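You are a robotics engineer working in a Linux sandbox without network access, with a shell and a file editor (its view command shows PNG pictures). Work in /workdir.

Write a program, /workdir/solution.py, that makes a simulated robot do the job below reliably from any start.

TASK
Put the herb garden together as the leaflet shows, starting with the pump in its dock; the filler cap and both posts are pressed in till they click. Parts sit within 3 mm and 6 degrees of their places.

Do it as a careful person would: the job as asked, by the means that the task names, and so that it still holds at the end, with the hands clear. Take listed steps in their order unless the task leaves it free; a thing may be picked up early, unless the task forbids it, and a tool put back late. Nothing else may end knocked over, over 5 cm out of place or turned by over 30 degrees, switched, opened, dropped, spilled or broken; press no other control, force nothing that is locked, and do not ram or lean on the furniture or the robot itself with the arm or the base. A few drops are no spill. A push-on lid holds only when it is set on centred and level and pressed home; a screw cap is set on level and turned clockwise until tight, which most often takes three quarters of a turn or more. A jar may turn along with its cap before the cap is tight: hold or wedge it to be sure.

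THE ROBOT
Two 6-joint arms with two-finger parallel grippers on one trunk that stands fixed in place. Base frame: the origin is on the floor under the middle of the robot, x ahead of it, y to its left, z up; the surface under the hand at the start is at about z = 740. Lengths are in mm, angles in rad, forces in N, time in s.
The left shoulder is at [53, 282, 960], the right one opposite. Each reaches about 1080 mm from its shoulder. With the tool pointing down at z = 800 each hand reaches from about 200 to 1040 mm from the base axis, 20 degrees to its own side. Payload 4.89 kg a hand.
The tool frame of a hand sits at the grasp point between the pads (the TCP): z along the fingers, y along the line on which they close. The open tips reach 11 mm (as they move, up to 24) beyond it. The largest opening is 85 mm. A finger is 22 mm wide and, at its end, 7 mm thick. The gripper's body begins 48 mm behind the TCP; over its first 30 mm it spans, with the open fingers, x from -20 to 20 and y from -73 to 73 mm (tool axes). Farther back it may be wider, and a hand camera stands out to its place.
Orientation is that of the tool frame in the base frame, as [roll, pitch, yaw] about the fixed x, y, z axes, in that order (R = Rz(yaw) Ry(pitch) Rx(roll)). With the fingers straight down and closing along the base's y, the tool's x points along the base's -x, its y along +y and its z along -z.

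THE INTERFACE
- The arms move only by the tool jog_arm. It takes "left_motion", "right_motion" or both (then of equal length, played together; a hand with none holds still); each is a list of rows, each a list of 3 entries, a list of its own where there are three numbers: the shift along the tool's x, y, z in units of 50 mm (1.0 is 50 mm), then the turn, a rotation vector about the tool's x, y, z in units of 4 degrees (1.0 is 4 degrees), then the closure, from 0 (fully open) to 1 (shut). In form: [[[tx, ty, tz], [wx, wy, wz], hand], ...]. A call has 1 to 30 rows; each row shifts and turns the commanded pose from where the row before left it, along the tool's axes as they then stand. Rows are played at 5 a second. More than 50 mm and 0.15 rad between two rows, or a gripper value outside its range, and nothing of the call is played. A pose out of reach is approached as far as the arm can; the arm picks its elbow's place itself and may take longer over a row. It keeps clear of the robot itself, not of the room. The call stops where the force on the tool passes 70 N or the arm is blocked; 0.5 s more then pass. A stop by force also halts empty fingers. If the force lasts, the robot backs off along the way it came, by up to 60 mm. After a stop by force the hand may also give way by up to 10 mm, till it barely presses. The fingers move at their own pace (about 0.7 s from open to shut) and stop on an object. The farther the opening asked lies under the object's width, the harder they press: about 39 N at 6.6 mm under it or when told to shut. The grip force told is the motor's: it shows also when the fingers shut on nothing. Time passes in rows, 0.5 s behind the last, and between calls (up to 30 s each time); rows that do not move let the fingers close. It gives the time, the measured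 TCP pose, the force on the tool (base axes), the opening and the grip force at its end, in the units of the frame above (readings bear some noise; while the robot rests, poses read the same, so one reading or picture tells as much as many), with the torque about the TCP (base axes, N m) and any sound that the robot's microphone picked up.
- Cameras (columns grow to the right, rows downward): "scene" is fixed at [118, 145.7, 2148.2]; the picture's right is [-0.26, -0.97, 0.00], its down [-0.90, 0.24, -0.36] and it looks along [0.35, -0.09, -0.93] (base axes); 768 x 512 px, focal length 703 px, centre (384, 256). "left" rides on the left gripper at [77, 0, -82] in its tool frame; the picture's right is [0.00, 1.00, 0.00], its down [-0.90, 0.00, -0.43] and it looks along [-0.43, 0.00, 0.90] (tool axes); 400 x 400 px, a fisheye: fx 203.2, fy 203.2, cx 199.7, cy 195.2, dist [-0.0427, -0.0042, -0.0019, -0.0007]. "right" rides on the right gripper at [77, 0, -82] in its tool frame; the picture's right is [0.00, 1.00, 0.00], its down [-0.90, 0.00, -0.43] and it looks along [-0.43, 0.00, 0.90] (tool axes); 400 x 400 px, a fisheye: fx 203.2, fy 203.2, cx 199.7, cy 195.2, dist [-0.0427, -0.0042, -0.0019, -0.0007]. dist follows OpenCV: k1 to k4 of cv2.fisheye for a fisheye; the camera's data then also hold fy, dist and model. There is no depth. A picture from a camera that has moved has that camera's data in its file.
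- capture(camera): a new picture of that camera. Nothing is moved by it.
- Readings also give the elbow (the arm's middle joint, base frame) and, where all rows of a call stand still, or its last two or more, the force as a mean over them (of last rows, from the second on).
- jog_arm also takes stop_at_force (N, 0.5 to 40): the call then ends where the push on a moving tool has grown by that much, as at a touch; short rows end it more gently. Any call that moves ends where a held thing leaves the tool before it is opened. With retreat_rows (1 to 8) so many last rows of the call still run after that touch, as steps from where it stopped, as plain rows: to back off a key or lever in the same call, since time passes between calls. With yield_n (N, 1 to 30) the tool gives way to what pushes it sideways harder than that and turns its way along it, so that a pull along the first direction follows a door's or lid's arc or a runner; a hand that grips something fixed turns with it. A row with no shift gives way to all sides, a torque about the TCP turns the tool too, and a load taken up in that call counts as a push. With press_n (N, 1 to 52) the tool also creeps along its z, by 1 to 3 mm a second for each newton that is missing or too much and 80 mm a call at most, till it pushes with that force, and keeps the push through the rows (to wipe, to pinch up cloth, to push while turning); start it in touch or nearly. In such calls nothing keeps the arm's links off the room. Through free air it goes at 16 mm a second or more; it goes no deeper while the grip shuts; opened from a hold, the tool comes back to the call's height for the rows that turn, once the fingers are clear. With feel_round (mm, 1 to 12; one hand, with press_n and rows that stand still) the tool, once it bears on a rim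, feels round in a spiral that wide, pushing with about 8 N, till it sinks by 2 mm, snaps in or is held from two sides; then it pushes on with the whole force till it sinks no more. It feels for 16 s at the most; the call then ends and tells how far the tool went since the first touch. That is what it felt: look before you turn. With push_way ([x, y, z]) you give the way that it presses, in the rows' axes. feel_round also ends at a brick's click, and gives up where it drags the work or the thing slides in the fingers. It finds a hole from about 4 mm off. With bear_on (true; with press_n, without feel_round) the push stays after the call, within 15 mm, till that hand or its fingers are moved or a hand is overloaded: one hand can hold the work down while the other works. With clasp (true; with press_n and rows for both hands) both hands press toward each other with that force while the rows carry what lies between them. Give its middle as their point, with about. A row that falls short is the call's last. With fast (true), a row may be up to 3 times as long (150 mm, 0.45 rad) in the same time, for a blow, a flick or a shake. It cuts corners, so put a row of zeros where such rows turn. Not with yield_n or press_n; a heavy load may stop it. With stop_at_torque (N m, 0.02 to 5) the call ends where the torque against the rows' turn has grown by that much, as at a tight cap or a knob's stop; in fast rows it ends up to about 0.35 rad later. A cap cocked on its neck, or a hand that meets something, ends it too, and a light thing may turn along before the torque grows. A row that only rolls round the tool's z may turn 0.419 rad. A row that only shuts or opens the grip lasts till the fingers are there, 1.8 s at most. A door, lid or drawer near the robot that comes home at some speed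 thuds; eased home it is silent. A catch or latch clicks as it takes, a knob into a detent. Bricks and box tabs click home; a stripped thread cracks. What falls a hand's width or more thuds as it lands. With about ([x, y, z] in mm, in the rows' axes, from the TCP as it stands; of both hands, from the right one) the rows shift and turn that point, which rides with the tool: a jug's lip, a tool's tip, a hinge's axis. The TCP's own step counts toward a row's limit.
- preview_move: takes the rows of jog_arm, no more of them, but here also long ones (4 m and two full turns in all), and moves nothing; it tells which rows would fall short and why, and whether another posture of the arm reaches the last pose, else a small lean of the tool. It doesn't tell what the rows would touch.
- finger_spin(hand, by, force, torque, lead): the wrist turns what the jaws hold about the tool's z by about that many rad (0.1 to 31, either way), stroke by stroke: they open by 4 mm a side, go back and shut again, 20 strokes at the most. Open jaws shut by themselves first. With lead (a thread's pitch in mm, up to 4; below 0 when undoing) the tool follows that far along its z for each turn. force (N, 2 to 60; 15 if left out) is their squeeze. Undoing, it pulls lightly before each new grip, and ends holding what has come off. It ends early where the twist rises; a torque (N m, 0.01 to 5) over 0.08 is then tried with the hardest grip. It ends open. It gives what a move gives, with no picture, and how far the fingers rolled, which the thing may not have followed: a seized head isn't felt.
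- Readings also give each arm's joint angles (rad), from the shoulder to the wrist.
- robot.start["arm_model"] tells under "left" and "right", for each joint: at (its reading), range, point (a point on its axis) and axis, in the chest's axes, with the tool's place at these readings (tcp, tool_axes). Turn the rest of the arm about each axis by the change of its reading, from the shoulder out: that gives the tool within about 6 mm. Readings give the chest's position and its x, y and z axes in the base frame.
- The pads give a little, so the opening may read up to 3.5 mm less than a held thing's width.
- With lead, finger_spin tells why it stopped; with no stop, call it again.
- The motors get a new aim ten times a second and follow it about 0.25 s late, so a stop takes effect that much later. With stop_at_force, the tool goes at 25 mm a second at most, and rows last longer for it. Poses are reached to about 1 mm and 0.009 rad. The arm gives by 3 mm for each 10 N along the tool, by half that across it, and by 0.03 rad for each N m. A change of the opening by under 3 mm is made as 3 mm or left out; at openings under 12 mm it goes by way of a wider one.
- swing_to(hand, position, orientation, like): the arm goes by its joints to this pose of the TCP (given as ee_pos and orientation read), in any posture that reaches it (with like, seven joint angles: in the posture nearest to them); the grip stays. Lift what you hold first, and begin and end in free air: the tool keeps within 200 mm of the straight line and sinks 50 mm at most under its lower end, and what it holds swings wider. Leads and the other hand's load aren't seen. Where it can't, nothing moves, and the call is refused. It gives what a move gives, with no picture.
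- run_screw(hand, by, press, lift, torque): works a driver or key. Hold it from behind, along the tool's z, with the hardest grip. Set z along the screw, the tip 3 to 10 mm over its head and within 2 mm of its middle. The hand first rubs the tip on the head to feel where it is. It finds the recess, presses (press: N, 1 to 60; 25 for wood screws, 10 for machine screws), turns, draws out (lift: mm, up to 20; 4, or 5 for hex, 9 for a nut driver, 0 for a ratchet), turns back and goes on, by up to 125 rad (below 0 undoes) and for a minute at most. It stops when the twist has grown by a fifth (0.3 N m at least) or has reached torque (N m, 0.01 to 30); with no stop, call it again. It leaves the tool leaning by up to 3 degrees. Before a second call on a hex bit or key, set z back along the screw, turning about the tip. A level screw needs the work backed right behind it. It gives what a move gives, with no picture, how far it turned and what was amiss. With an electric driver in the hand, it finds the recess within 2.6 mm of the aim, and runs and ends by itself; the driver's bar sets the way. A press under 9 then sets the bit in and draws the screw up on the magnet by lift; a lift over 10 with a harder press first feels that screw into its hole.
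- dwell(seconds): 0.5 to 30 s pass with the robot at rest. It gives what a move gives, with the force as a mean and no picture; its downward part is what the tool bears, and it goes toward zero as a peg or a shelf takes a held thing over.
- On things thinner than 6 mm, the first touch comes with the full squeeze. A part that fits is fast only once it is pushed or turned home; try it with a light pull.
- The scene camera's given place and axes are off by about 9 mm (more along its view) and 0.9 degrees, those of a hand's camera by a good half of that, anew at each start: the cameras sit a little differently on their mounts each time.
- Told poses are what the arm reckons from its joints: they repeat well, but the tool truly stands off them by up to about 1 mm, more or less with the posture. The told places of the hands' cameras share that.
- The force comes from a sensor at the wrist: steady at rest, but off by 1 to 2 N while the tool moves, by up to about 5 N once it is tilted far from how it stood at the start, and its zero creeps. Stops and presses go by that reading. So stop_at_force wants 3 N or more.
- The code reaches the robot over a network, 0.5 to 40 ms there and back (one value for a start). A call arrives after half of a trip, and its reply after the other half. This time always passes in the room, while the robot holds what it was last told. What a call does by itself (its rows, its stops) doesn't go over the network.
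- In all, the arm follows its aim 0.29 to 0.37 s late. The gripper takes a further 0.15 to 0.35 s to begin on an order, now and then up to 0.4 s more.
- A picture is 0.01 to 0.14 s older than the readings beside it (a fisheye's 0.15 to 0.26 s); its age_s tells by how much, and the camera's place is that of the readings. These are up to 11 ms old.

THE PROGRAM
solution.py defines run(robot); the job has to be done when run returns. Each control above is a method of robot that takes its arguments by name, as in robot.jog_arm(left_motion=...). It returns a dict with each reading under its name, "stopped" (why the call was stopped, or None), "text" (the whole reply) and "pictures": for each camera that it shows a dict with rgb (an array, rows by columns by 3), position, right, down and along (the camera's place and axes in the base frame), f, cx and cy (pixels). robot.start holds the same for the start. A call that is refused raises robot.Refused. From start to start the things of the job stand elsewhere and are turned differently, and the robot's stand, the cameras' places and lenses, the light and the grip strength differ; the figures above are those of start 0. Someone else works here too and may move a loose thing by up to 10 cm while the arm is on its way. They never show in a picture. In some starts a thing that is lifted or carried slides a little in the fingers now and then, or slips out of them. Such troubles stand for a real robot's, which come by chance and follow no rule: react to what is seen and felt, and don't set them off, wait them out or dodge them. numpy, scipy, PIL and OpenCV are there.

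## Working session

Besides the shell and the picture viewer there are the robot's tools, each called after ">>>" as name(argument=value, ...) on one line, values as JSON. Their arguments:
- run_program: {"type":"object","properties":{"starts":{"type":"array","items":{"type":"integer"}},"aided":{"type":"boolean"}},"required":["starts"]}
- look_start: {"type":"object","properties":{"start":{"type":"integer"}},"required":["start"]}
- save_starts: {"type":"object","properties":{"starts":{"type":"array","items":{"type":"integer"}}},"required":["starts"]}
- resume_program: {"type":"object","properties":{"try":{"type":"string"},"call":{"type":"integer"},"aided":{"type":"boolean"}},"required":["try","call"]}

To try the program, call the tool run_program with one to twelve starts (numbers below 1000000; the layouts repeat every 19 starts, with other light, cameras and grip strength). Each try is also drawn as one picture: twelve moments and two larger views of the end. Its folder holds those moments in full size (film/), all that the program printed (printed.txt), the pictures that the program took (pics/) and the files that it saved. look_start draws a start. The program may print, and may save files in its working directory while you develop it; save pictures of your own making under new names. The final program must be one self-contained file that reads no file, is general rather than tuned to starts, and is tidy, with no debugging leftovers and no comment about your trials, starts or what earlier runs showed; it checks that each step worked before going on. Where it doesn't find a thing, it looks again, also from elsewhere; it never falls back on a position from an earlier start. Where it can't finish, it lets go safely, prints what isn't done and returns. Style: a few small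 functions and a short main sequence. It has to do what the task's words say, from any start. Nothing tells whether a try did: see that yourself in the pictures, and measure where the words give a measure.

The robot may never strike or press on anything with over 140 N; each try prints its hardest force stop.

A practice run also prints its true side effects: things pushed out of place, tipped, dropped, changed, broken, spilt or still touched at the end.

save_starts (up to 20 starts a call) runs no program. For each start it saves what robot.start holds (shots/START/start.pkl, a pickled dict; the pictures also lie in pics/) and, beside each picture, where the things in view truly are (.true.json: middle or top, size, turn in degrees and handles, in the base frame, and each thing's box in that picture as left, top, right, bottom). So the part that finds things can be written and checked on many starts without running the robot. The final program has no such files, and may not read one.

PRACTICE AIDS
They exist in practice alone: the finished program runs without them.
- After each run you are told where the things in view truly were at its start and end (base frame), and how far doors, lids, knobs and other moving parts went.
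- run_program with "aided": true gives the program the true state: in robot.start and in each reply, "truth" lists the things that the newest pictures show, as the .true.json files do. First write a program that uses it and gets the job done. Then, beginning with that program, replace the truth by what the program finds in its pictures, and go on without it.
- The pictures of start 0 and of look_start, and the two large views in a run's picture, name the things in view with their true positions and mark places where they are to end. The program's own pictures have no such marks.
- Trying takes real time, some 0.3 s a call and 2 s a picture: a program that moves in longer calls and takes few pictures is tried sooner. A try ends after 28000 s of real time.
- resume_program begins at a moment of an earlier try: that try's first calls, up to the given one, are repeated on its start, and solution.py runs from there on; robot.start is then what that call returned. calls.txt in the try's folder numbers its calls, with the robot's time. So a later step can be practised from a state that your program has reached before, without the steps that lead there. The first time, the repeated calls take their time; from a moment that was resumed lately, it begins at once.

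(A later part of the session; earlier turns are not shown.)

View /tmp/a.png

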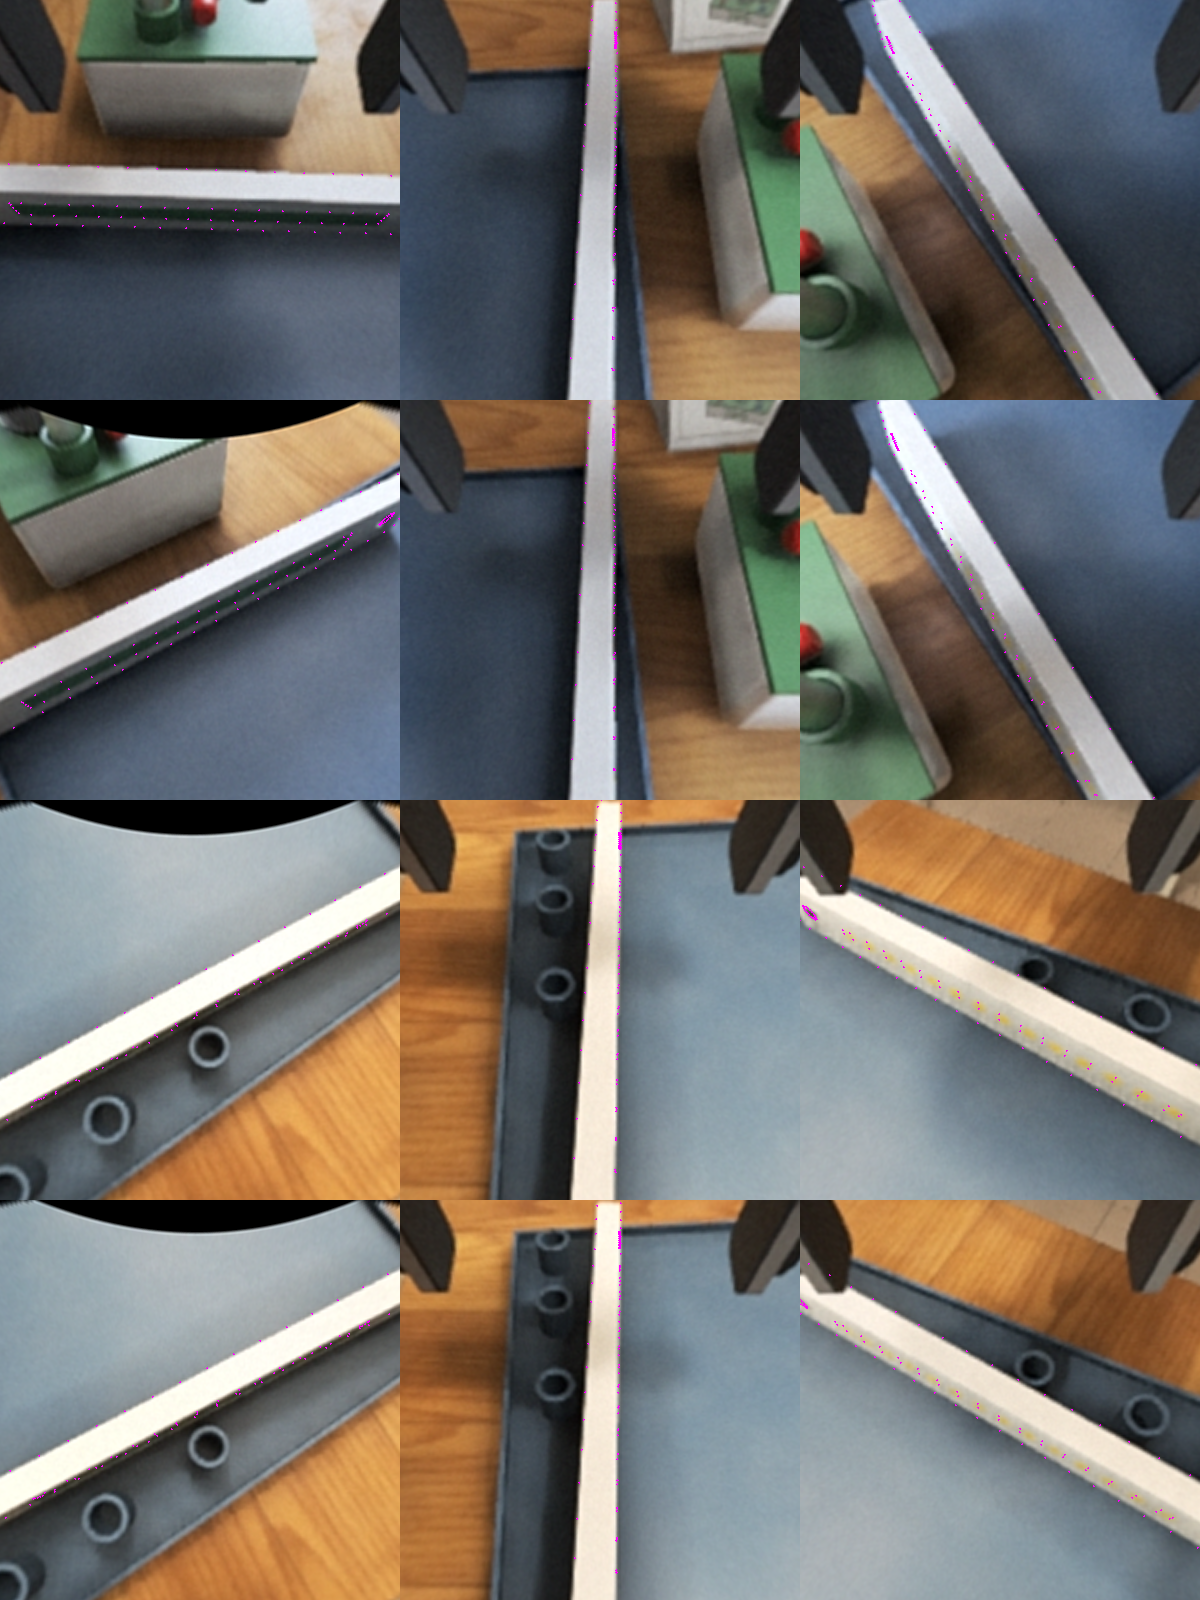

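```bash
cd /workdir; wc -l src/*; ls dev; ls -d tries/* 2>/dev/null | tail -20; ls
```

```text
   66 src/a_frames.py
  223 src/b_vision.py
  114 src/c_hand.py
  173 src/d_kit.py
  196 src/e_plan.py
  130 src/e_search.py
  422 src/f_bench.py
 1324 total
base0.py
c1.py
c2.py
c3.py
c4.py
cal.pkl
ck.py
close.pkl
col.py
collect.py
domecol.pkl
dr.py
drops.py
e1.py
e2.py
e3.py
e4.py
ed.py
fit1.py
fit2.py
fit3.py
found.pkl
l1.py
l2.py
mk.sh
mkdrops.py
mkset.py
off.py
prof.py
pumps.pkl
room.py
sfm.py
shapes.py
sum.py
surveys.pkl
sv.py
sv1.py
sv2.py
sv3.py
sv4.py
sv5.py
t1.py
t2.py
t3.py
t4.py
t5.py
t6.py
t7.py
t8.py
t9.py
tanks.pkl
tanks.py
trace.py
u1.py
u10.py
u11.py
u12.py
u13.py
u2.py
u3.py
u4.py
u5.py
u6.py
u7.py
u8.py
u9.py
v1.py
v3.py
v4.py
v5.py
v6.py
view.py
w1.py
w2.py
w3.py
w4.py
wide.pkl
x1.py
x2.py
x3.py
x4.py
y1.py
y2.py
z1.py
z2.py
z3.py
z4.py
z4.sh
z5.py
z5.sh
z6.py
z7.py
z8.py
z9.py
dev
pics
runs
shots
solution.py
src
start0
tmp
```

```bash
cd /workdir; cat src/a_frames.py src/b_vision.py
```

```text
"""Puts the herb garden together with the two hands and their cameras. Lengths in mm, angles in degrees."""
from collections import Counter
from contextlib import suppress
from copy import copy
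from dataclasses import dataclass, field, replace
from functools import cache

import cv2
import numpy as np
from numpy.linalg import inv, norm
from scipy.ndimage import gaussian_filter1d, map_coordinates
from scipy.spatial.transform import Rotation


class Trouble(Exception):
    """A step did not work out."""


# ---------------------------------------------------------------- poses

def frame(x=0, y=0, z=0, yaw=0, pitch=0, roll=0):
    """A 4 x 4 pose, or a stack of them where the arguments are arrays."""
    values = np.stack(np.broadcast_arrays(x, y, z, yaw, pitch, roll), -1).astype(float)
    flat = values.reshape(-1, 6)
    poses = np.tile(np.eye(4), (len(flat), 1, 1))
    poses[:, :3, :3] = Rotation.from_euler('ZYX', flat[:, 3:], degrees=True).as_matrix()
    poses[:, :3, 3] = flat[:, :3]
    return poses.reshape(values.shape[:-1] + (4, 4))


def numbers(pose):
    """The arguments of frame that give this pose."""
    (xx, _, _), (xy, _, _), (xz, yz, zz) = pose[:3, :3]
    return np.r_[pose[:3, 3], np.degrees([np.arctan2(xy, xx), np.arctan2(-xz, np.hypot(xx, xy)), np.arctan2(yz, zz)])]


def carry(pose, points):
    """Points given in a pose's own frame, in the frame around it."""
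    return points @ np.swapaxes(pose[..., :3, :3], -1, -2) + pose[..., None, :3, 3]


def unit(vectors):
    return vectors / (norm(vectors, axis=-1, keepdims=True) + 1e-9)


def gap(a, b):
    return norm(a[:3, 3] - b[:3, 3])


def angle(a, b):
    """The angle between unit vectors."""
    return np.degrees(np.arccos((a * b).sum(-1).clip(-1, 1)))


def raised(poses, by):
    return frame(z=by) @ poses


def combinations(*axes):
    return [axis.ravel() for axis in np.meshgrid(*axes)]


UP = np.array([0., 0., 1.])
DOWN = frame(pitch=180)  # a tool with its fingers straight down and its camera toward the robot

RANDOM = np.random.default_rng(0)
# ---------------------------------------------------------------- seeing

UNSEEN, GREEN, WHITE, BLUE, RED, BLACK, GREY, WARM, BROWN, PALE = range(-1, 9)


def tints(rgb):
    """One map for each colour, bright where the picture has that colour."""
    r, g, b = rgb
    green = g - (r + b) / 2
    black = -90 * np.log(np.maximum(r, b) + 30)
    grey = -90 * np.log(g + 30) - 300 * np.hypot(r - b - 0.2 * g, 2 * (r + b - 2.04 * g)) / (g + 3)  # dark, with little colour
    warm = 300 * (r - g - 1) / (g + 20)
    brown = np.minimum(warm, 42 - 0.75 * r + 370 * (b - 0.57 * g) / (g + 20))  # darker and duller than wood
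    pale = 3 * np.minimum.reduce([g - b, g - r + 15, 0.17 * g - green]) + 0.6 * g
    return np.stack([green, np.minimum(r, b), (b - r) / 2, (r - g) / 2, black, grey, warm, brown, pale])


def passes(rgb):
    """One map for each colour, 0 where the picture can't have that colour and else 1."""
    r, g, b = rgb
    maps = np.ones((9, *r.shape))
    maps[GREY] = (g < 120) & (abs(r - b - 0.1 * g) < 0.28 * g + 8)
    maps[BROWN] = (g < 130) & (b > 0.66 * g - 6) & (r > 1.11 * g - 3)
    maps[PALE] = (g < 200) & (r < 1.45 * g + 3) & (r > 0.78 * g - 3)
    return maps


def sample(maps, colours, pixels, order=1):
    return map_coordinates(maps, np.broadcast_arrays(colours, pixels[..., 1], pixels[..., 0]), order=order, cval=np.nan)


def edges(colour, rings, hole, screen=(0, 0), density=1):
    """Points on the edges of a solid (or hole) whose corners lie in these level rings.

    A row holds the point, the normals of the two faces that meet there, the solid's colour,
    and the height and radius of a disc that may screen it from view."""
    around, upward = np.roll(rings, -1, 1) - rings, np.diff(rings, axis=0)
    walls = unit(np.cross(around[:-1], upward)) * (-1 if hole else 1)
    lid = np.broadcast_to(UP, walls[:1].shape)
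    faces = np.concatenate([-lid, walls, lid])
    groups = [(rings, around, faces[:-1], faces[1:]), (rings[:-1], upward, np.roll(walls, 1, 1), walls)]
    rows = []
    for group in groups[:1 if hole else 2]:
        for start, run, a, b in zip(*(part.reshape(-1, 3) for part in group)):
            count = int(density * norm(run) ** 0.6 / 1.6) + 1
            rows += [np.r_[start + run * (i + 0.5) / count, a, b, colour, screen] for i in range(count)]
    return np.array(rows)


def turned(colour, *profile, at=(0, 0), hole=False, screen=(0, 0)):
    """A round solid from pairs of height and radius."""
    turn = np.radians(np.arange(0, 360, 15))
    rings = [np.c_[at[0] + r * np.cos(turn), at[1] + r * np.sin(turn), 0 * turn + z] for z, r in profile]
    return edges(colour, np.array(rings), hole, screen)


def block(colour, length, width, foot, top, at=(0, 0), hole=False, screen=(0, 0), density=1):
    corners = np.array([[1, -1], [1, 1], [-1, 1], [-1, -1]]) * (length / 2, width / 2) + at
    return edges(colour, np.array([np.c_[corners, [z] * 4] for z in (foot, top)]), hole, screen, density)


class View:
    """A picture of a hand's camera, with the hand itself blanked out."""

    def __init__(self, hand, picture):
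        self.hand, self.pose, self.lens, self.box = hand, hand.pose, picture, None
        blank = np.full(picture['rgb'].shape[:2], 1, np.uint8)
        cv2.circle(blank, (round(picture['cx']), round(picture['cy'])), round(picture['f']), 0, -1)
        for *centre, radius in gripper(hand.width):
            seen = carry(inv(hand.mount), np.array([centre]))
            size = picture['f'] * (radius + 4) / norm(seen)
            cv2.circle(blank, tuple(self.pixels(seen)[0].astype(int).tolist()), int(size), 1, -1)
        self.rgb = np.where(blank, np.nan, (picture['rgb'] * hand.gains).transpose(2, 0, 1))
        self.tints, self.passes = tints(self.rgb), passes(self.rgb)

    def camera(self):
        return self.pose @ self.hand.mount

    def pixels(self, points):
        """Where points given in the camera's frame show in the picture."""
        lens, aside = self.lens, norm(points[..., :2], axis=-1, keepdims=True) + 1e-9
        off_axis = np.minimum(np.arctan2(aside, points[..., 2:]), 1.4)
        bent = off_axis * np.polyval([*lens['dist'][::-1], 1], off_axis ** 2)
        return points[..., :2] * bent / aside * (lens['f'], lens['fy']) + (lens['cx'], lens['cy'])

    def project(self, points):
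        return self.pixels(carry(inv(self.camera()), points))

    def without(self, clouds, box):
        """The same view, blind to these clouds of points and to what is behind the walls of an open box.

        The box is a frame in which its rim lies at z = 0, with x and y from -1 to 1."""
        view, blank = copy(self), np.zeros(self.rgb.shape[1:], np.uint8)
        for points in clouds:
            cv2.fillConvexPoly(blank, cv2.convexHull(self.project(points).round().astype(np.int32)), 1)
        view.tints, view.box = np.where(blank, np.nan, self.tints), box
        return view

    def hidden(self, poses, i, points):
        """Which of the points, each given in the pose with its index, are behind a wall of the box."""
        if self.box is None:
            return False
        spots, eye = carry((inv(self.box) @ poses)[i], points[:, None])[:, 0], (inv(self.box) @ self.camera())[:3, 3]
        at_rim = spots + (eye - spots) * (spots[:, 2:] / (spots[:, 2:] - eye[2])).clip(0)
        return (abs(spots[:, :2]).max(1) < 1) != (abs(at_rim[:, :2]).max(1) < 1)

    def outline(self, shape, poses):
        """The shape's outline at each pose: the pose's index, the points, their outward directions and colours."""
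        eyes = (inv(poses) @ self.camera())[:, :3, 3]
        points, a, b = shape[:, :3], shape[:, 3:6], shape[:, 6:9]
        facing_a, facing_b = (eyes @ n.T - (points * n).sum(1) for n in (a, b))
        i, k = np.nonzero(facing_a * facing_b < 0)
        sight = eyes[i] - points[k]
        share = (shape[k, 10] - points[k, 2]) / sight[:, 2]
        shows = (share <= 0) | (norm(points[k, :2] + share[:, None] * sight[:, :2], axis=1) >= shape[k, 11])
        i, k = i[shows], k[shows]
        outward = unit(a[k] * abs(facing_b[i, k, None]) + b[k] * abs(facing_a[i, k, None]))
        return i, points[k], outward, np.where(self.hidden(poses, i, points[k]), UNSEEN, shape[k, 9])


def balance(views, points):
    """The gains of red, green and blue that make the white thing at these points look the same in any light."""
    colours = [sample(view.rgb, np.arange(3)[:, None], view.project(points)) for view in views]
    colour = np.nanmedian(np.hstack(colours), axis=1) / views[0].hand.gains
    return np.nan_to_num(colour[1] / colour * (1.04, 1, 0.93), nan=1)


def changes(before, after, height):
    """The places at that height where two pictures of the fixed camera differ."""
    old, new = (np.log(cv2.GaussianBlur(picture['rgb'] + 30., (0, 0), 1.5)) for picture in (before, after))
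    differs = norm(new - old - np.median(new - old, (0, 1)), axis=2) > 0.15
    _, _, blobs, centres = cv2.connectedComponentsWithStats(cv2.dilate(differs.astype(np.uint8), np.ones((5, 5))))
    aside = (centres - (after['cx'], after['cy']))[1:][blobs[1:, cv2.CC_STAT_AREA] > 60] / after['f']
    rays = after['along'] + aside @ [after['right'], after['down']]
    return after['position'] + rays * (height - after['position'][2]) / rays[:, 2:]


def match(shape, poses, views, probe=2.5):
    """For each pose, the share of the shape's outline that shows with the right colour inside."""
    hits, seen, whole = np.zeros((3, len(poses)))
    for view in views:
        i, points, outward, colours = view.outline(shape, poses)
        pairs = points[:, None] + outward[:, None] * np.array([[-probe], [probe]])
        pixels = view.pixels(carry((inv(view.camera()) @ poses)[i], pairs))
        inner, outer = sample(view.tints, colours[:, None], pixels).T
        contrast = np.minimum(np.tanh((inner - outer) / 18), sample(view.passes, colours, pixels[:, 0], 0))
        hits += np.bincount(i, np.nan_to_num(contrast), len(poses))
        seen += np.bincount(i, np.isfinite(contrast), len(poses))
        whole += np.bincount(i, minlength=len(poses))
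    return hits / np.maximum(seen, whole * min(0.5, 1.7 / len(views)) + 1)


def trace(shape, pose, view, reach):
    """Outline points of the shape, the edges seen within reach (pixels) of them, and the directions across."""
    _, points, outward, colours = view.outline(shape, pose[None])
    placed = inv(view.camera()) @ pose
    expected = view.pixels(carry(placed, points))
    across = unit(view.pixels(carry(placed, points + outward)) - expected)
    steps = np.arange(-reach - 1.5, reach + 1.6, 0.1)
    profiles = sample(view.tints, colours[:, None], expected[:, None] + across[:, None] * steps[:, None])
    slopes = np.nan_to_num(-10 * gaussian_filter1d(profiles, 7, axis=1, order=1, mode='nearest'))
    offsets = steps[slopes.argmax(1)]
    good = (abs(offsets) < reach) & (slopes.max(1) > 3) & np.isfinite(profiles).all(1)
    return points[good], (expected + across * offsets[:, None])[good], across[good]


def fit(shape, pose, views, spread, mount_spread=(0,) * 6, reaches=(4, 2.5, 1.5, 1.5)):
    """The pose at which the shape's outline lies on the edges in the views.

    The spreads tell how far the pose and the camera's mount may be off; the mount is corrected too."""
    scale = np.r_[spread, mount_spread, 0.4]
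    free, hand = np.nonzero(scale)[0], views[-1].hand
    first, mount, shifts = pose, hand.mount, np.zeros(len(scale))

    def apply(values):
        shifts[free] = values * scale[free]
        hand.mount = mount @ frame(*shifts[6:12])
        return frame(*shifts[:3]) @ first @ frame(0, 0, 0, *shifts[3:6])

    def misfit(values, traces):
        trial = apply(values)
        return np.concatenate([0.3 * values] + [
            ((view.pixels(carry(inv(view.camera()) @ trial, points)) - found) * across).sum(1) + shifts[12]
            for view, (points, found, across) in zip(views, traces)])

    values = np.zeros(len(free))
    for reach in reaches:
        traces = [trace(shape, pose, view, reach) for view in views]
        errors, step = misfit(values, traces), np.zeros(len(free))
        slopes = np.array([misfit(values + 0.01 * axis, traces) - errors for axis in np.eye(len(free))]) / 0.01
        for _ in range(25):
            weighted = slopes / (1 + ((errors + step @ slopes) / (0.25 * reach)) ** 2)
            step = -np.linalg.solve(weighted @ slopes.T, weighted @ errors)
        values += step
        pose = apply(values)
    return pose


def thinned(shape, count):
    return shape[RANDOM.permutation(len(shape))[:count]]


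def peaks(shape, poses, views, probe, count, apart):
    """Those of the poses that match best, at some distance from one another."""
    best = []
    for points, kept in ((thinned(shape, 70), max(3000, len(poses) // 8)), (thinned(shape, 350), len(poses))):
        scores = np.concatenate([match(points, poses[i:i + 1000], views, probe) for i in range(0, len(poses), 1000)])
        order = np.argsort(-scores)[:kept]
        poses, scores = poses[order], scores[order]
    while len(best) < count and scores.max() > 0:
        best.append(poses[scores.argmax()])
        scores[norm(poses[:, :3, 3] - best[-1][:3, 3], axis=1) < apart] = 0
    return best


def climb(shape, pose, views, spread):
    """A pose near the given one that matches better, found by ever finer random trials."""
    shape, middle = thinned(shape, 500), shape[:, :3].mean(0)
    for share in np.geomspace(1, 0.2, 8):
        shifts = np.vstack([np.zeros(6), RANDOM.normal(size=(120, 6)) * spread * share]).T
        trials = frame(*shifts[:3]) @ pose @ frame(*middle, *shifts[3:]) @ frame(*-middle)
        pose = trials[match(shape, trials, views, 1.5 + 0.7 * share * spread[0]).argmax()]
    return pose
```

```bash
cd /workdir; cat src/c_hand.py src/d_kit.py
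```

```text
# ---------------------------------------------------------------- the hands

def tip(opening):
    """How far the finger tips reach beyond the TCP."""
    return np.sqrt(57.15 ** 2 - (opening / 2 - 5.4) ** 2) - 32.85


def gripper(opening):
    """Balls (centre and radius, in the tool's frame) that fill the fingers and the palm."""
    side, end = opening / 2, tip(opening)
    pads = [(x, side + 4, end - back, 4) for x in (-7, 0, 7) for back in (4, 12, 22, 33)]
    links = [(side + 7, end - 14), (side + 12, end - 27), (side + 17, end - 39), (side + 23, end - 51),
             (side + 7, end - 45), (side / 2 + 10, end / 2 - 61), (side / 2 + 40, end - 67)]
    palm = [(x, y, -82, 20) for x in (-19, 19) for y in (8, 26)]
    balls = np.array(pads + [(x, y, z, 8) for x in (-6, 6) for y, z in links] + palm)
    return np.vstack([balls, balls * (1, -1, 1, 1)])


class Hand:
    """One arm with its gripper and camera."""

    def __init__(self, robot, side):
        self.robot, self.side, self.out = robot, side, 1 if side == 'left' else -1
        self.read(robot.start)
        self.aim, self.opening = self.pose, 85
        self.held, self.hold, self.span = None, None, 0  # the thing in the fingers, its pose in the tool's frame, its width
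        self.clicked = False
        self.rest = frame(370, 400 * self.out, 1080) @ DOWN
        picture = robot.start['pictures'][side]
        camera = frame(*picture['position'])
        camera[:3, :3] = Rotation.from_matrix(np.c_[picture['right'], picture['down'], picture['along']]).as_matrix()
        self.mount, self.gains = inv(self.pose) @ camera, np.ones(3)

    def read(self, reply):
        roll, pitch, yaw = np.degrees(reply[self.side + '_orientation'])
        self.pose = frame(*reply[self.side + '_ee_pos'], yaw, pitch, roll)
        self.width, self.force = reply[self.side + '_grip_width'], np.array(reply[self.side + '_force'])
        self.reply = reply

    def play(self, poses, **options):
        """Runs through the poses, one a row, and tells whether the call was stopped."""
        rows = []
        for last, pose in zip([self.aim, *poses], poses):
            step = inv(last) @ pose
            turn = Rotation.from_matrix(step[:3, :3]).as_rotvec(degrees=True)
            rows.append([list(step[:3, 3] / 50), list(turn / 4), 1 - self.opening / 85])
        try:
            self.read(self.robot.jog_arm(**{self.side + '_motion': rows}, **options))
        except self.robot.Refused as refusal:
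            raise Trouble(f'the {self.side} arm refused to move: {refusal}') from refusal
        stopped, lag = self.reply['stopped'], numbers(inv(poses[-1]) @ self.pose)
        self.aim = poses[-1] @ frame(*lag * (1 if stopped or norm(lag) > 3 else 0.3))
        self.clicked |= 'snap' in str(self.reply.get('heard'))
        if self.held and ('left the tool' in str(stopped) or self.width < self.span - 7):
            thing, self.held = self.held, None
            thing.lost = self.pose @ self.hold
            raise Trouble(f'the {thing.kind.name} slipped out of the fingers')
        return stopped

    def posture(self, poses):
        """For tool poses: balls that fill the arm, the reach to spare, the arm's bearing and the wrist's twist."""
        shoulder, along = np.array([60, 420 * self.out, 960]), poses[:, :3, 2]
        wrist = poses[:, :3, 3] - 242 * along - shoulder
        bearing = np.arctan2(wrist[:, 1], wrist[:, 0]) + self.out * np.arcsin(134 / norm(wrist[:, :2], axis=1).clip(134))
        across = np.c_[-np.sin(bearing), np.cos(bearing), 0 * bearing]
        link = unit(np.cross(along, across))
        joint = wrist - 100 * link + 134 * self.out * across
        span = norm(joint, axis=1, keepdims=True)
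        ahead = (span ** 2 + 425 ** 2 - 392 ** 2) / (2 * span)
        elbow = unit(joint) * ahead + np.cross(unit(joint), across) * np.sqrt((425 ** 2 - ahead ** 2).clip(0))
        centres = [wrist + 130 * along, wrist + 65 * along, wrist, wrist - 100 * link, *np.linspace(joint, elbow, 6)]
        twist = np.arctan2(-(link * poses[:, :3, 1]).sum(1), -(link * poses[:, :3, 0]).sum(1))
        spare = np.minimum(817 - span[:, 0], norm(wrist[:, :2], axis=1) - 270)
        return np.stack(centres, 1) + shoulder, spare, np.degrees(bearing), np.degrees(twist)

    def angles(self, pose):
        """A tool pose as numbers, with the yaw counted within the wrist's travel."""
        values = numbers(pose @ DOWN)
        _, _, bearing, twist = self.posture(pose[None])
        values[3] += 360 * np.round((bearing[0] + twist[0] - values[3]) / 360)
        return values

    def path(self, stops, step):
        """Poses at even steps from the present aim through the stops."""
        corners, poses = [self.angles(pose) for pose in [self.aim, *stops]], []
        for a, b in zip(corners, corners[1:]):
            count = int(np.ceil(max(norm(b[:3] - a[:3]) / step, abs(b[3:] - a[3:]).sum() / 7.5)))
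            poses += list(frame(*np.linspace(a, b, count + 1).T) @ DOWN)[1:]
        return poses or [stops[-1]]

    def move(self, *stops):
        """Goes through the stops and comes to rest at the last."""
        for way in (stops, stops[-1:], stops[-1:]):
            poses = self.path(way, 25 if self.held else 40) + [stops[-1]] * 2
            for first in range(0, len(poses), 30):
                rows = poses[first:first + 30]
                if self.play(rows) or gap(self.pose, rows[-1]) > 20 or norm(self.force) > 14:
                    raise Trouble(f'the {self.side} arm did not get through')
            if gap(self.pose, stops[-1]) < 4:
                return
        raise Trouble(f'the {self.side} arm fell short')

    def creep(self, target, step, force):
        """Goes slowly toward the target and tells whether it touched something on the way."""
        poses = self.path([target], max(step, gap(self.aim, target) / 27))
        return bool(self.play(poses + [target] * 2, stop_at_force=force))

    def grip(self, opening):
        self.opening = min(opening, 85)
        self.play([self.aim])

    def look(self):
        return View(self, self.robot.capture(camera=self.side)['pictures'][self.side])

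# ---------------------------------------------------------------- the kit

TABLE, TRAY = 740, 744
ANY_TURN, HALF_TURN = np.arange(0, 360, 10), np.array([0, 180])
ANY_WAY = UPRIGHT, LYING, INVERTED = frame(pitch=[0, 90, 180])
LEANING = frame(roll=48)  # a flat part that is let go like this settles upright


@dataclass(eq=False)
class Grip:
    """Where a part can be held."""
    tips: float                 # the height of the finger tips on it or, between its ends, how far they stay from its axis
    width: float                # between the fingers
    yaws: tuple = (0,)          # besides the turns that leave the part as it was
    at: tuple = (0, 0)          # its x and y
    ends: bool = False          # whether it is held by its two ends
    doubt: float = 0            # the cost of its being less sure than others


@dataclass(eq=False)
class Kind:
    """A kind of part, described in a frame at the middle of its foot."""
    name: str
    shape: np.ndarray           # what the cameras look for
    bodies: list                # what the hands keep clear of: x, y, half length, half width, height, corner radius
    grip: Grip = None
    turns: np.ndarray = None    # the turns that leave the part as it was
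    entry: float = 0            # how deep it goes into its seat
    play: float = 0             # a touch up to this far above the seat means that it went in
    push: float = 0             # the force, in N, with which it is pushed home
    clicks: bool = False
    righting: list = ()         # other grips, for when it has fallen over or stands in a tight place
    rests: list = (UPRIGHT,)    # how it can be put down on the table, the best way first
    holders: list = ()          # where parts may stand in it

    @property
    def round(self):
        return self.turns is ANY_TURN

    @property
    def colour(self):
        return BLACK if self.shape[0, 9] == GREY else self.shape[0, 9]

    @property
    def height(self):
        return max(body[4] for body in self.bodies)

    @property
    def size(self):
        return abs(self.shape[:, :2]).max()


@dataclass(eq=False)
class Step:
    """A step of the leaflet: a part goes into its seat on the base."""
    kind: Kind
    base: Kind
    place: np.ndarray   # of the mate, in the base's frame
    mate: np.ndarray    # the shape that takes the part
    height: float       # of the seated part's foot in the mate's frame
    looks: Kind = None  # the part as it shows in its seat

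    def __post_init__(self):
        self.looks = self.looks or self.kind


@dataclass(eq=False)
class Thing:
    kind: Kind
    pose: np.ndarray
    step: Step = None           # the step that it has done
    lost: np.ndarray = None     # while its pose is not known: where to look for it
    examined: bool = False      # whether it has just been seen closely from all sides
    stuck: int = 0              # how often there was no way to take it
    tried: list = field(default_factory=list)  # the tool poses in which it was to be taken

    @property
    def fallen(self):
        return bool(self.pose[2, 2] < 0.7)

    @property
    def points(self):
        """Points on what shows of it."""
        return carry(self.pose, (self.step.looks if self.step else self.kind).shape[:, :3])

    def opening(self, grip):
        """The opening of fingers that are clear of it."""
        return 10 + max(grip.width, 2 * self.kind.size * (self.fallen and self.kind.round))


def round_body(radius, height, x=0, y=0):
    return x, y, radius, radius, height, radius


def walls(length, width, height, x=0, y=0):
    return [body for side in (-1, 1) for body in ((x, y + side * (width / 2 - 1.5), length / 2, 1.5, height, 0),
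                                                  (x + side * (length / 2 - 1.5), y, 1.5, width / 2, height, 0))]


def tray(places, radius, height):
    bodies = [(0, 0, 170, 140, 4, 0), *walls(340, 280, 11)] + [round_body(radius, height, *place) for place in places]
    return Kind('tray', block(BLUE, 340, 280, 0, 11), bodies, holders=[frame(*place, TRAY - TABLE) for place in places])


def bore(radius, top):
    return turned(GREEN, (top - 2.5, radius), (top, radius), hole=True)


CELLS = [(x, 22) for x in (-84, -28, 28, 84)]
SOCKETS = [(-134, 22), (134, 22)]
FLOAT_HOLE, FILLER_HOLE, DOCK = (-100, -36), (100, -36), (127, 13)
HOLES = [(cell, 19.3) for cell in CELLS] + [(FLOAT_HOLE, 7.1), (FILLER_HOLE, 12.8)]
PLATE = block(GREEN, 309.6, 132, 9.5, 12)
DOCK_RIM = np.vstack([block(BLUE, 47, 36.3, 7, 16), block(BLUE, 42.5, 32, 7, 16, hole=True)])
NOZZLE = turned(BLUE, (38, 5), (50, 5))
COLLAR = turned(BLACK, (36.5, 22.7), (37.5, 22.7), (45.2, 18.5))
TUBE = turned(PALE, *((z, 8) for z in np.linspace(0, 152, 7)), screen=(162, 5))
TANK_RIM = frame(z=67) @ np.diag([153, 64, 1, 1])
TANK_FLOOR = np.c_[np.transpose(combinations(np.linspace(-145, 95, 25), np.linspace(-58, 58, 12))), [7] * 300]
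PINS = np.vstack([turned(BLACK, (164, 4), (178, 4), at=(x, 0)) for x, _ in SOCKETS])
FACES_OF_BAR = np.vstack([block(BLACK, 200, 14, 15.9, 16, screen=(8, 1000), density=3),
                          block(BLUE, 205, 6, 0, 0.1, hole=True, screen=(8, 1000), density=3)]
                         + [turned(WHITE, (z, 5.4), (z + 1, 5.4), at=(x, 0), hole=True, screen=(8, 1000))
                            for x, _ in SOCKETS for z in (0, 15)])

ROOM = Kind('table and freezer', None, [(0, 0, 600, 600, TABLE, 0), (855, 190, 300, 410, 1640, 0)])
LEAFLET = Kind('leaflet', block(WHITE, 421, 2, 0, 300, at=(0, 1)), [(0, 50, 213, 51, 305, 0)])
PARKED = Kind('resting arm', None, [(0, 0, 110, 110, 450, 110)])
TRAYS = {'left': tray([(x, 107) for x in (10, 75, 135)], 12, 32), 'right': tray([(x, 0) for x in (-120, -40, 40, 120)], 15, 12)}
TANK = Kind('tank', np.vstack([block(WHITE, 310, 131.4, 0, 67), block(BLACK, 36, 47, 7, 16, at=DOCK)]),
            [(0, 0, 155, 66, 7, 0), *walls(37, 48, 16, *DOCK), *walls(310, 132, 67)])
PUMP = Kind('pump', np.vstack([block(GREY, 38.6, 28.6, 0.7, 37.3, density=2.5), NOZZLE]),
            [(0, 0, 20, 15, 38, 0), round_body(5, 50)], Grip(26, 40, [90]), HALF_TURN, entry=10, play=5.5,
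            righting=[Grip(14, 40, [90]), Grip(26, 40, [90]), Grip(14, 30), Grip(26, 30),
                      Grip(39.2, 10, range(0, 180, 15), doubt=50), Grip(7.5, 38, range(0, 180, 10), ends=True, doubt=15)],
            rests=[UPRIGHT, LYING, LYING @ frame(yaw=90)])
DECK = Kind('deck', np.vstack([PLATE] + [turned(GREEN, (9.5, r), (12, r), at=at, hole=True) for at, r in HOLES]),
            [(0, 0, 155, 66, 12, 0), (0, -26, 30, 6, 32, 0)] + [round_body(12.5, 30, *at) for at in SOCKETS],
            Grip(16, 12, (0, 180), at=(0, -26)), np.array([0]), entry=9, play=3.5)
BASKET = Kind('basket', np.vstack([COLLAR, turned(BLACK, (47.3, 15.5), (47.4, 15.5), screen=(47.2, 1000)),
                                   turned(BLACK, (0, 13), (33, 17.5), screen=(37, 22.7))]),
              [round_body(21, 37), round_body(19, 47.5)], Grip(39, 38), ANY_TURN,
              entry=35, play=15, righting=[Grip(39, 38), Grip(-8, 47.5, ends=True)], rests=ANY_WAY)
PELLET = Kind('pellet', turned(BROWN, (0, 9), (18, 11.3), (37, 13.5), (53.3, 13.3)), [round_body(13.5, 54)],
              Grip(44, 27), ANY_TURN, entry=45, play=20, righting=[Grip(24, 27), Grip(-5, 54, ends=True)], rests=ANY_WAY)
DOME = Kind('dome', turned(PALE, (0, 22.7), (25.6, 22.7), (30.2, 19.3), (35, 9)), [round_body(23, 35)],
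            Grip(10, 45), ANY_TURN, entry=20, play=12, push=5, righting=[Grip(10, 45), Grip(-8, 35, ends=True)], rests=ANY_WAY)
CAP = Kind('filler cap', np.vstack([turned(BLUE, (7, 17), (9.5, 17), screen=(25, 9)), turned(BLUE, (9.5, 9), (25, 9))]),
           [round_body(17, 9.5), round_body(9, 25)], Grip(13, 18), ANY_TURN,
           entry=7, play=5, push=35, clicks=True, righting=[Grip(11, 18), Grip(-5, 25, ends=True)], rests=ANY_WAY)
FLOAT = Kind('float stick', np.vstack([turned(WHITE, (0, 6.5), (44, 6.5), screen=(48, 11.5)),
                                       turned(WHITE, (46, 11), (50, 11), screen=(75, 8))]
                                      + 3 * [turned(RED, (50, 7), (81, 7), screen=(48, 11))]),
             [round_body(11, 50), round_body(7, 81)], Grip(60, 14), ANY_TURN,
             entry=46, play=20, righting=[Grip(55, 14), Grip(62, 14), Grip(18, 13), Grip(0, 13)], rests=[LYING])
POST = Kind('post', np.vstack([TUBE[TUBE[:, 2] > 0], turned(BLACK, (152, 4.5), (166, 4.5), screen=(150, 8))]),
            [round_body(8, 166)], Grip(125, 16), ANY_TURN,
            entry=18, play=12, push=35, clicks=True, righting=[Grip(tips, 16) for tips in (20, 45, 70, 95, 120)], rests=[LYING])
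BAR = Kind('light bar', np.vstack([block(WHITE, 304, 40, 0, 16, density=4), FACES_OF_BAR]),
           [(0, 0, 152, 20, 16, 0)], Grip(4, 40), HALF_TURN, entry=14, play=4.5,
           righting=[Grip(5, 16, range(-30, 31, 15), (x, 0), ends=True) for x in (0, -35, 35)], rests=[UPRIGHT, LEANING])

LOOSE_PARTS = {'left': {PUMP: 1, CAP: 1, FLOAT: 1, POST: 2, BAR: 1}, 'right': {BASKET: 4, PELLET: 4, DOME: 4}}

STEPS = [Step(PUMP, TANK, frame(*DOCK, 0, 90), DOCK_RIM, 7, replace(PUMP, shape=np.vstack([block(GREY, 39, 29, 9, 37.3), NOZZLE]))),
         Step(DECK, TANK, frame(), TANK.shape, 60)]
STEPS += [Step(BASKET, DECK, frame(*cell), bore(19.3, 12), -23) for cell in CELLS]
STEPS += [Step(PELLET, DECK, frame(*cell, -23), BASKET.shape, 3, replace(PELLET, shape=turned(WARM, (45, 13.3), (51, 13.8))))
          for cell in CELLS]
STEPS += [Step(DOME, DECK, frame(*cell, -23), COLLAR, 38.3) for cell in CELLS]
STEPS += [Step(CAP, DECK, frame(*FILLER_HOLE), bore(12.8, 12), 5), Step(FLOAT, DECK, frame(*FLOAT_HOLE), bore(7.1, 12), -33.5)]
STEPS += [Step(POST, DECK, frame(*socket), bore(8.35, 29.4), 12) for socket in SOCKETS[::-1]]
STEPS += [Step(BAR, DECK, frame(0, 22), PINS, 164)]
```

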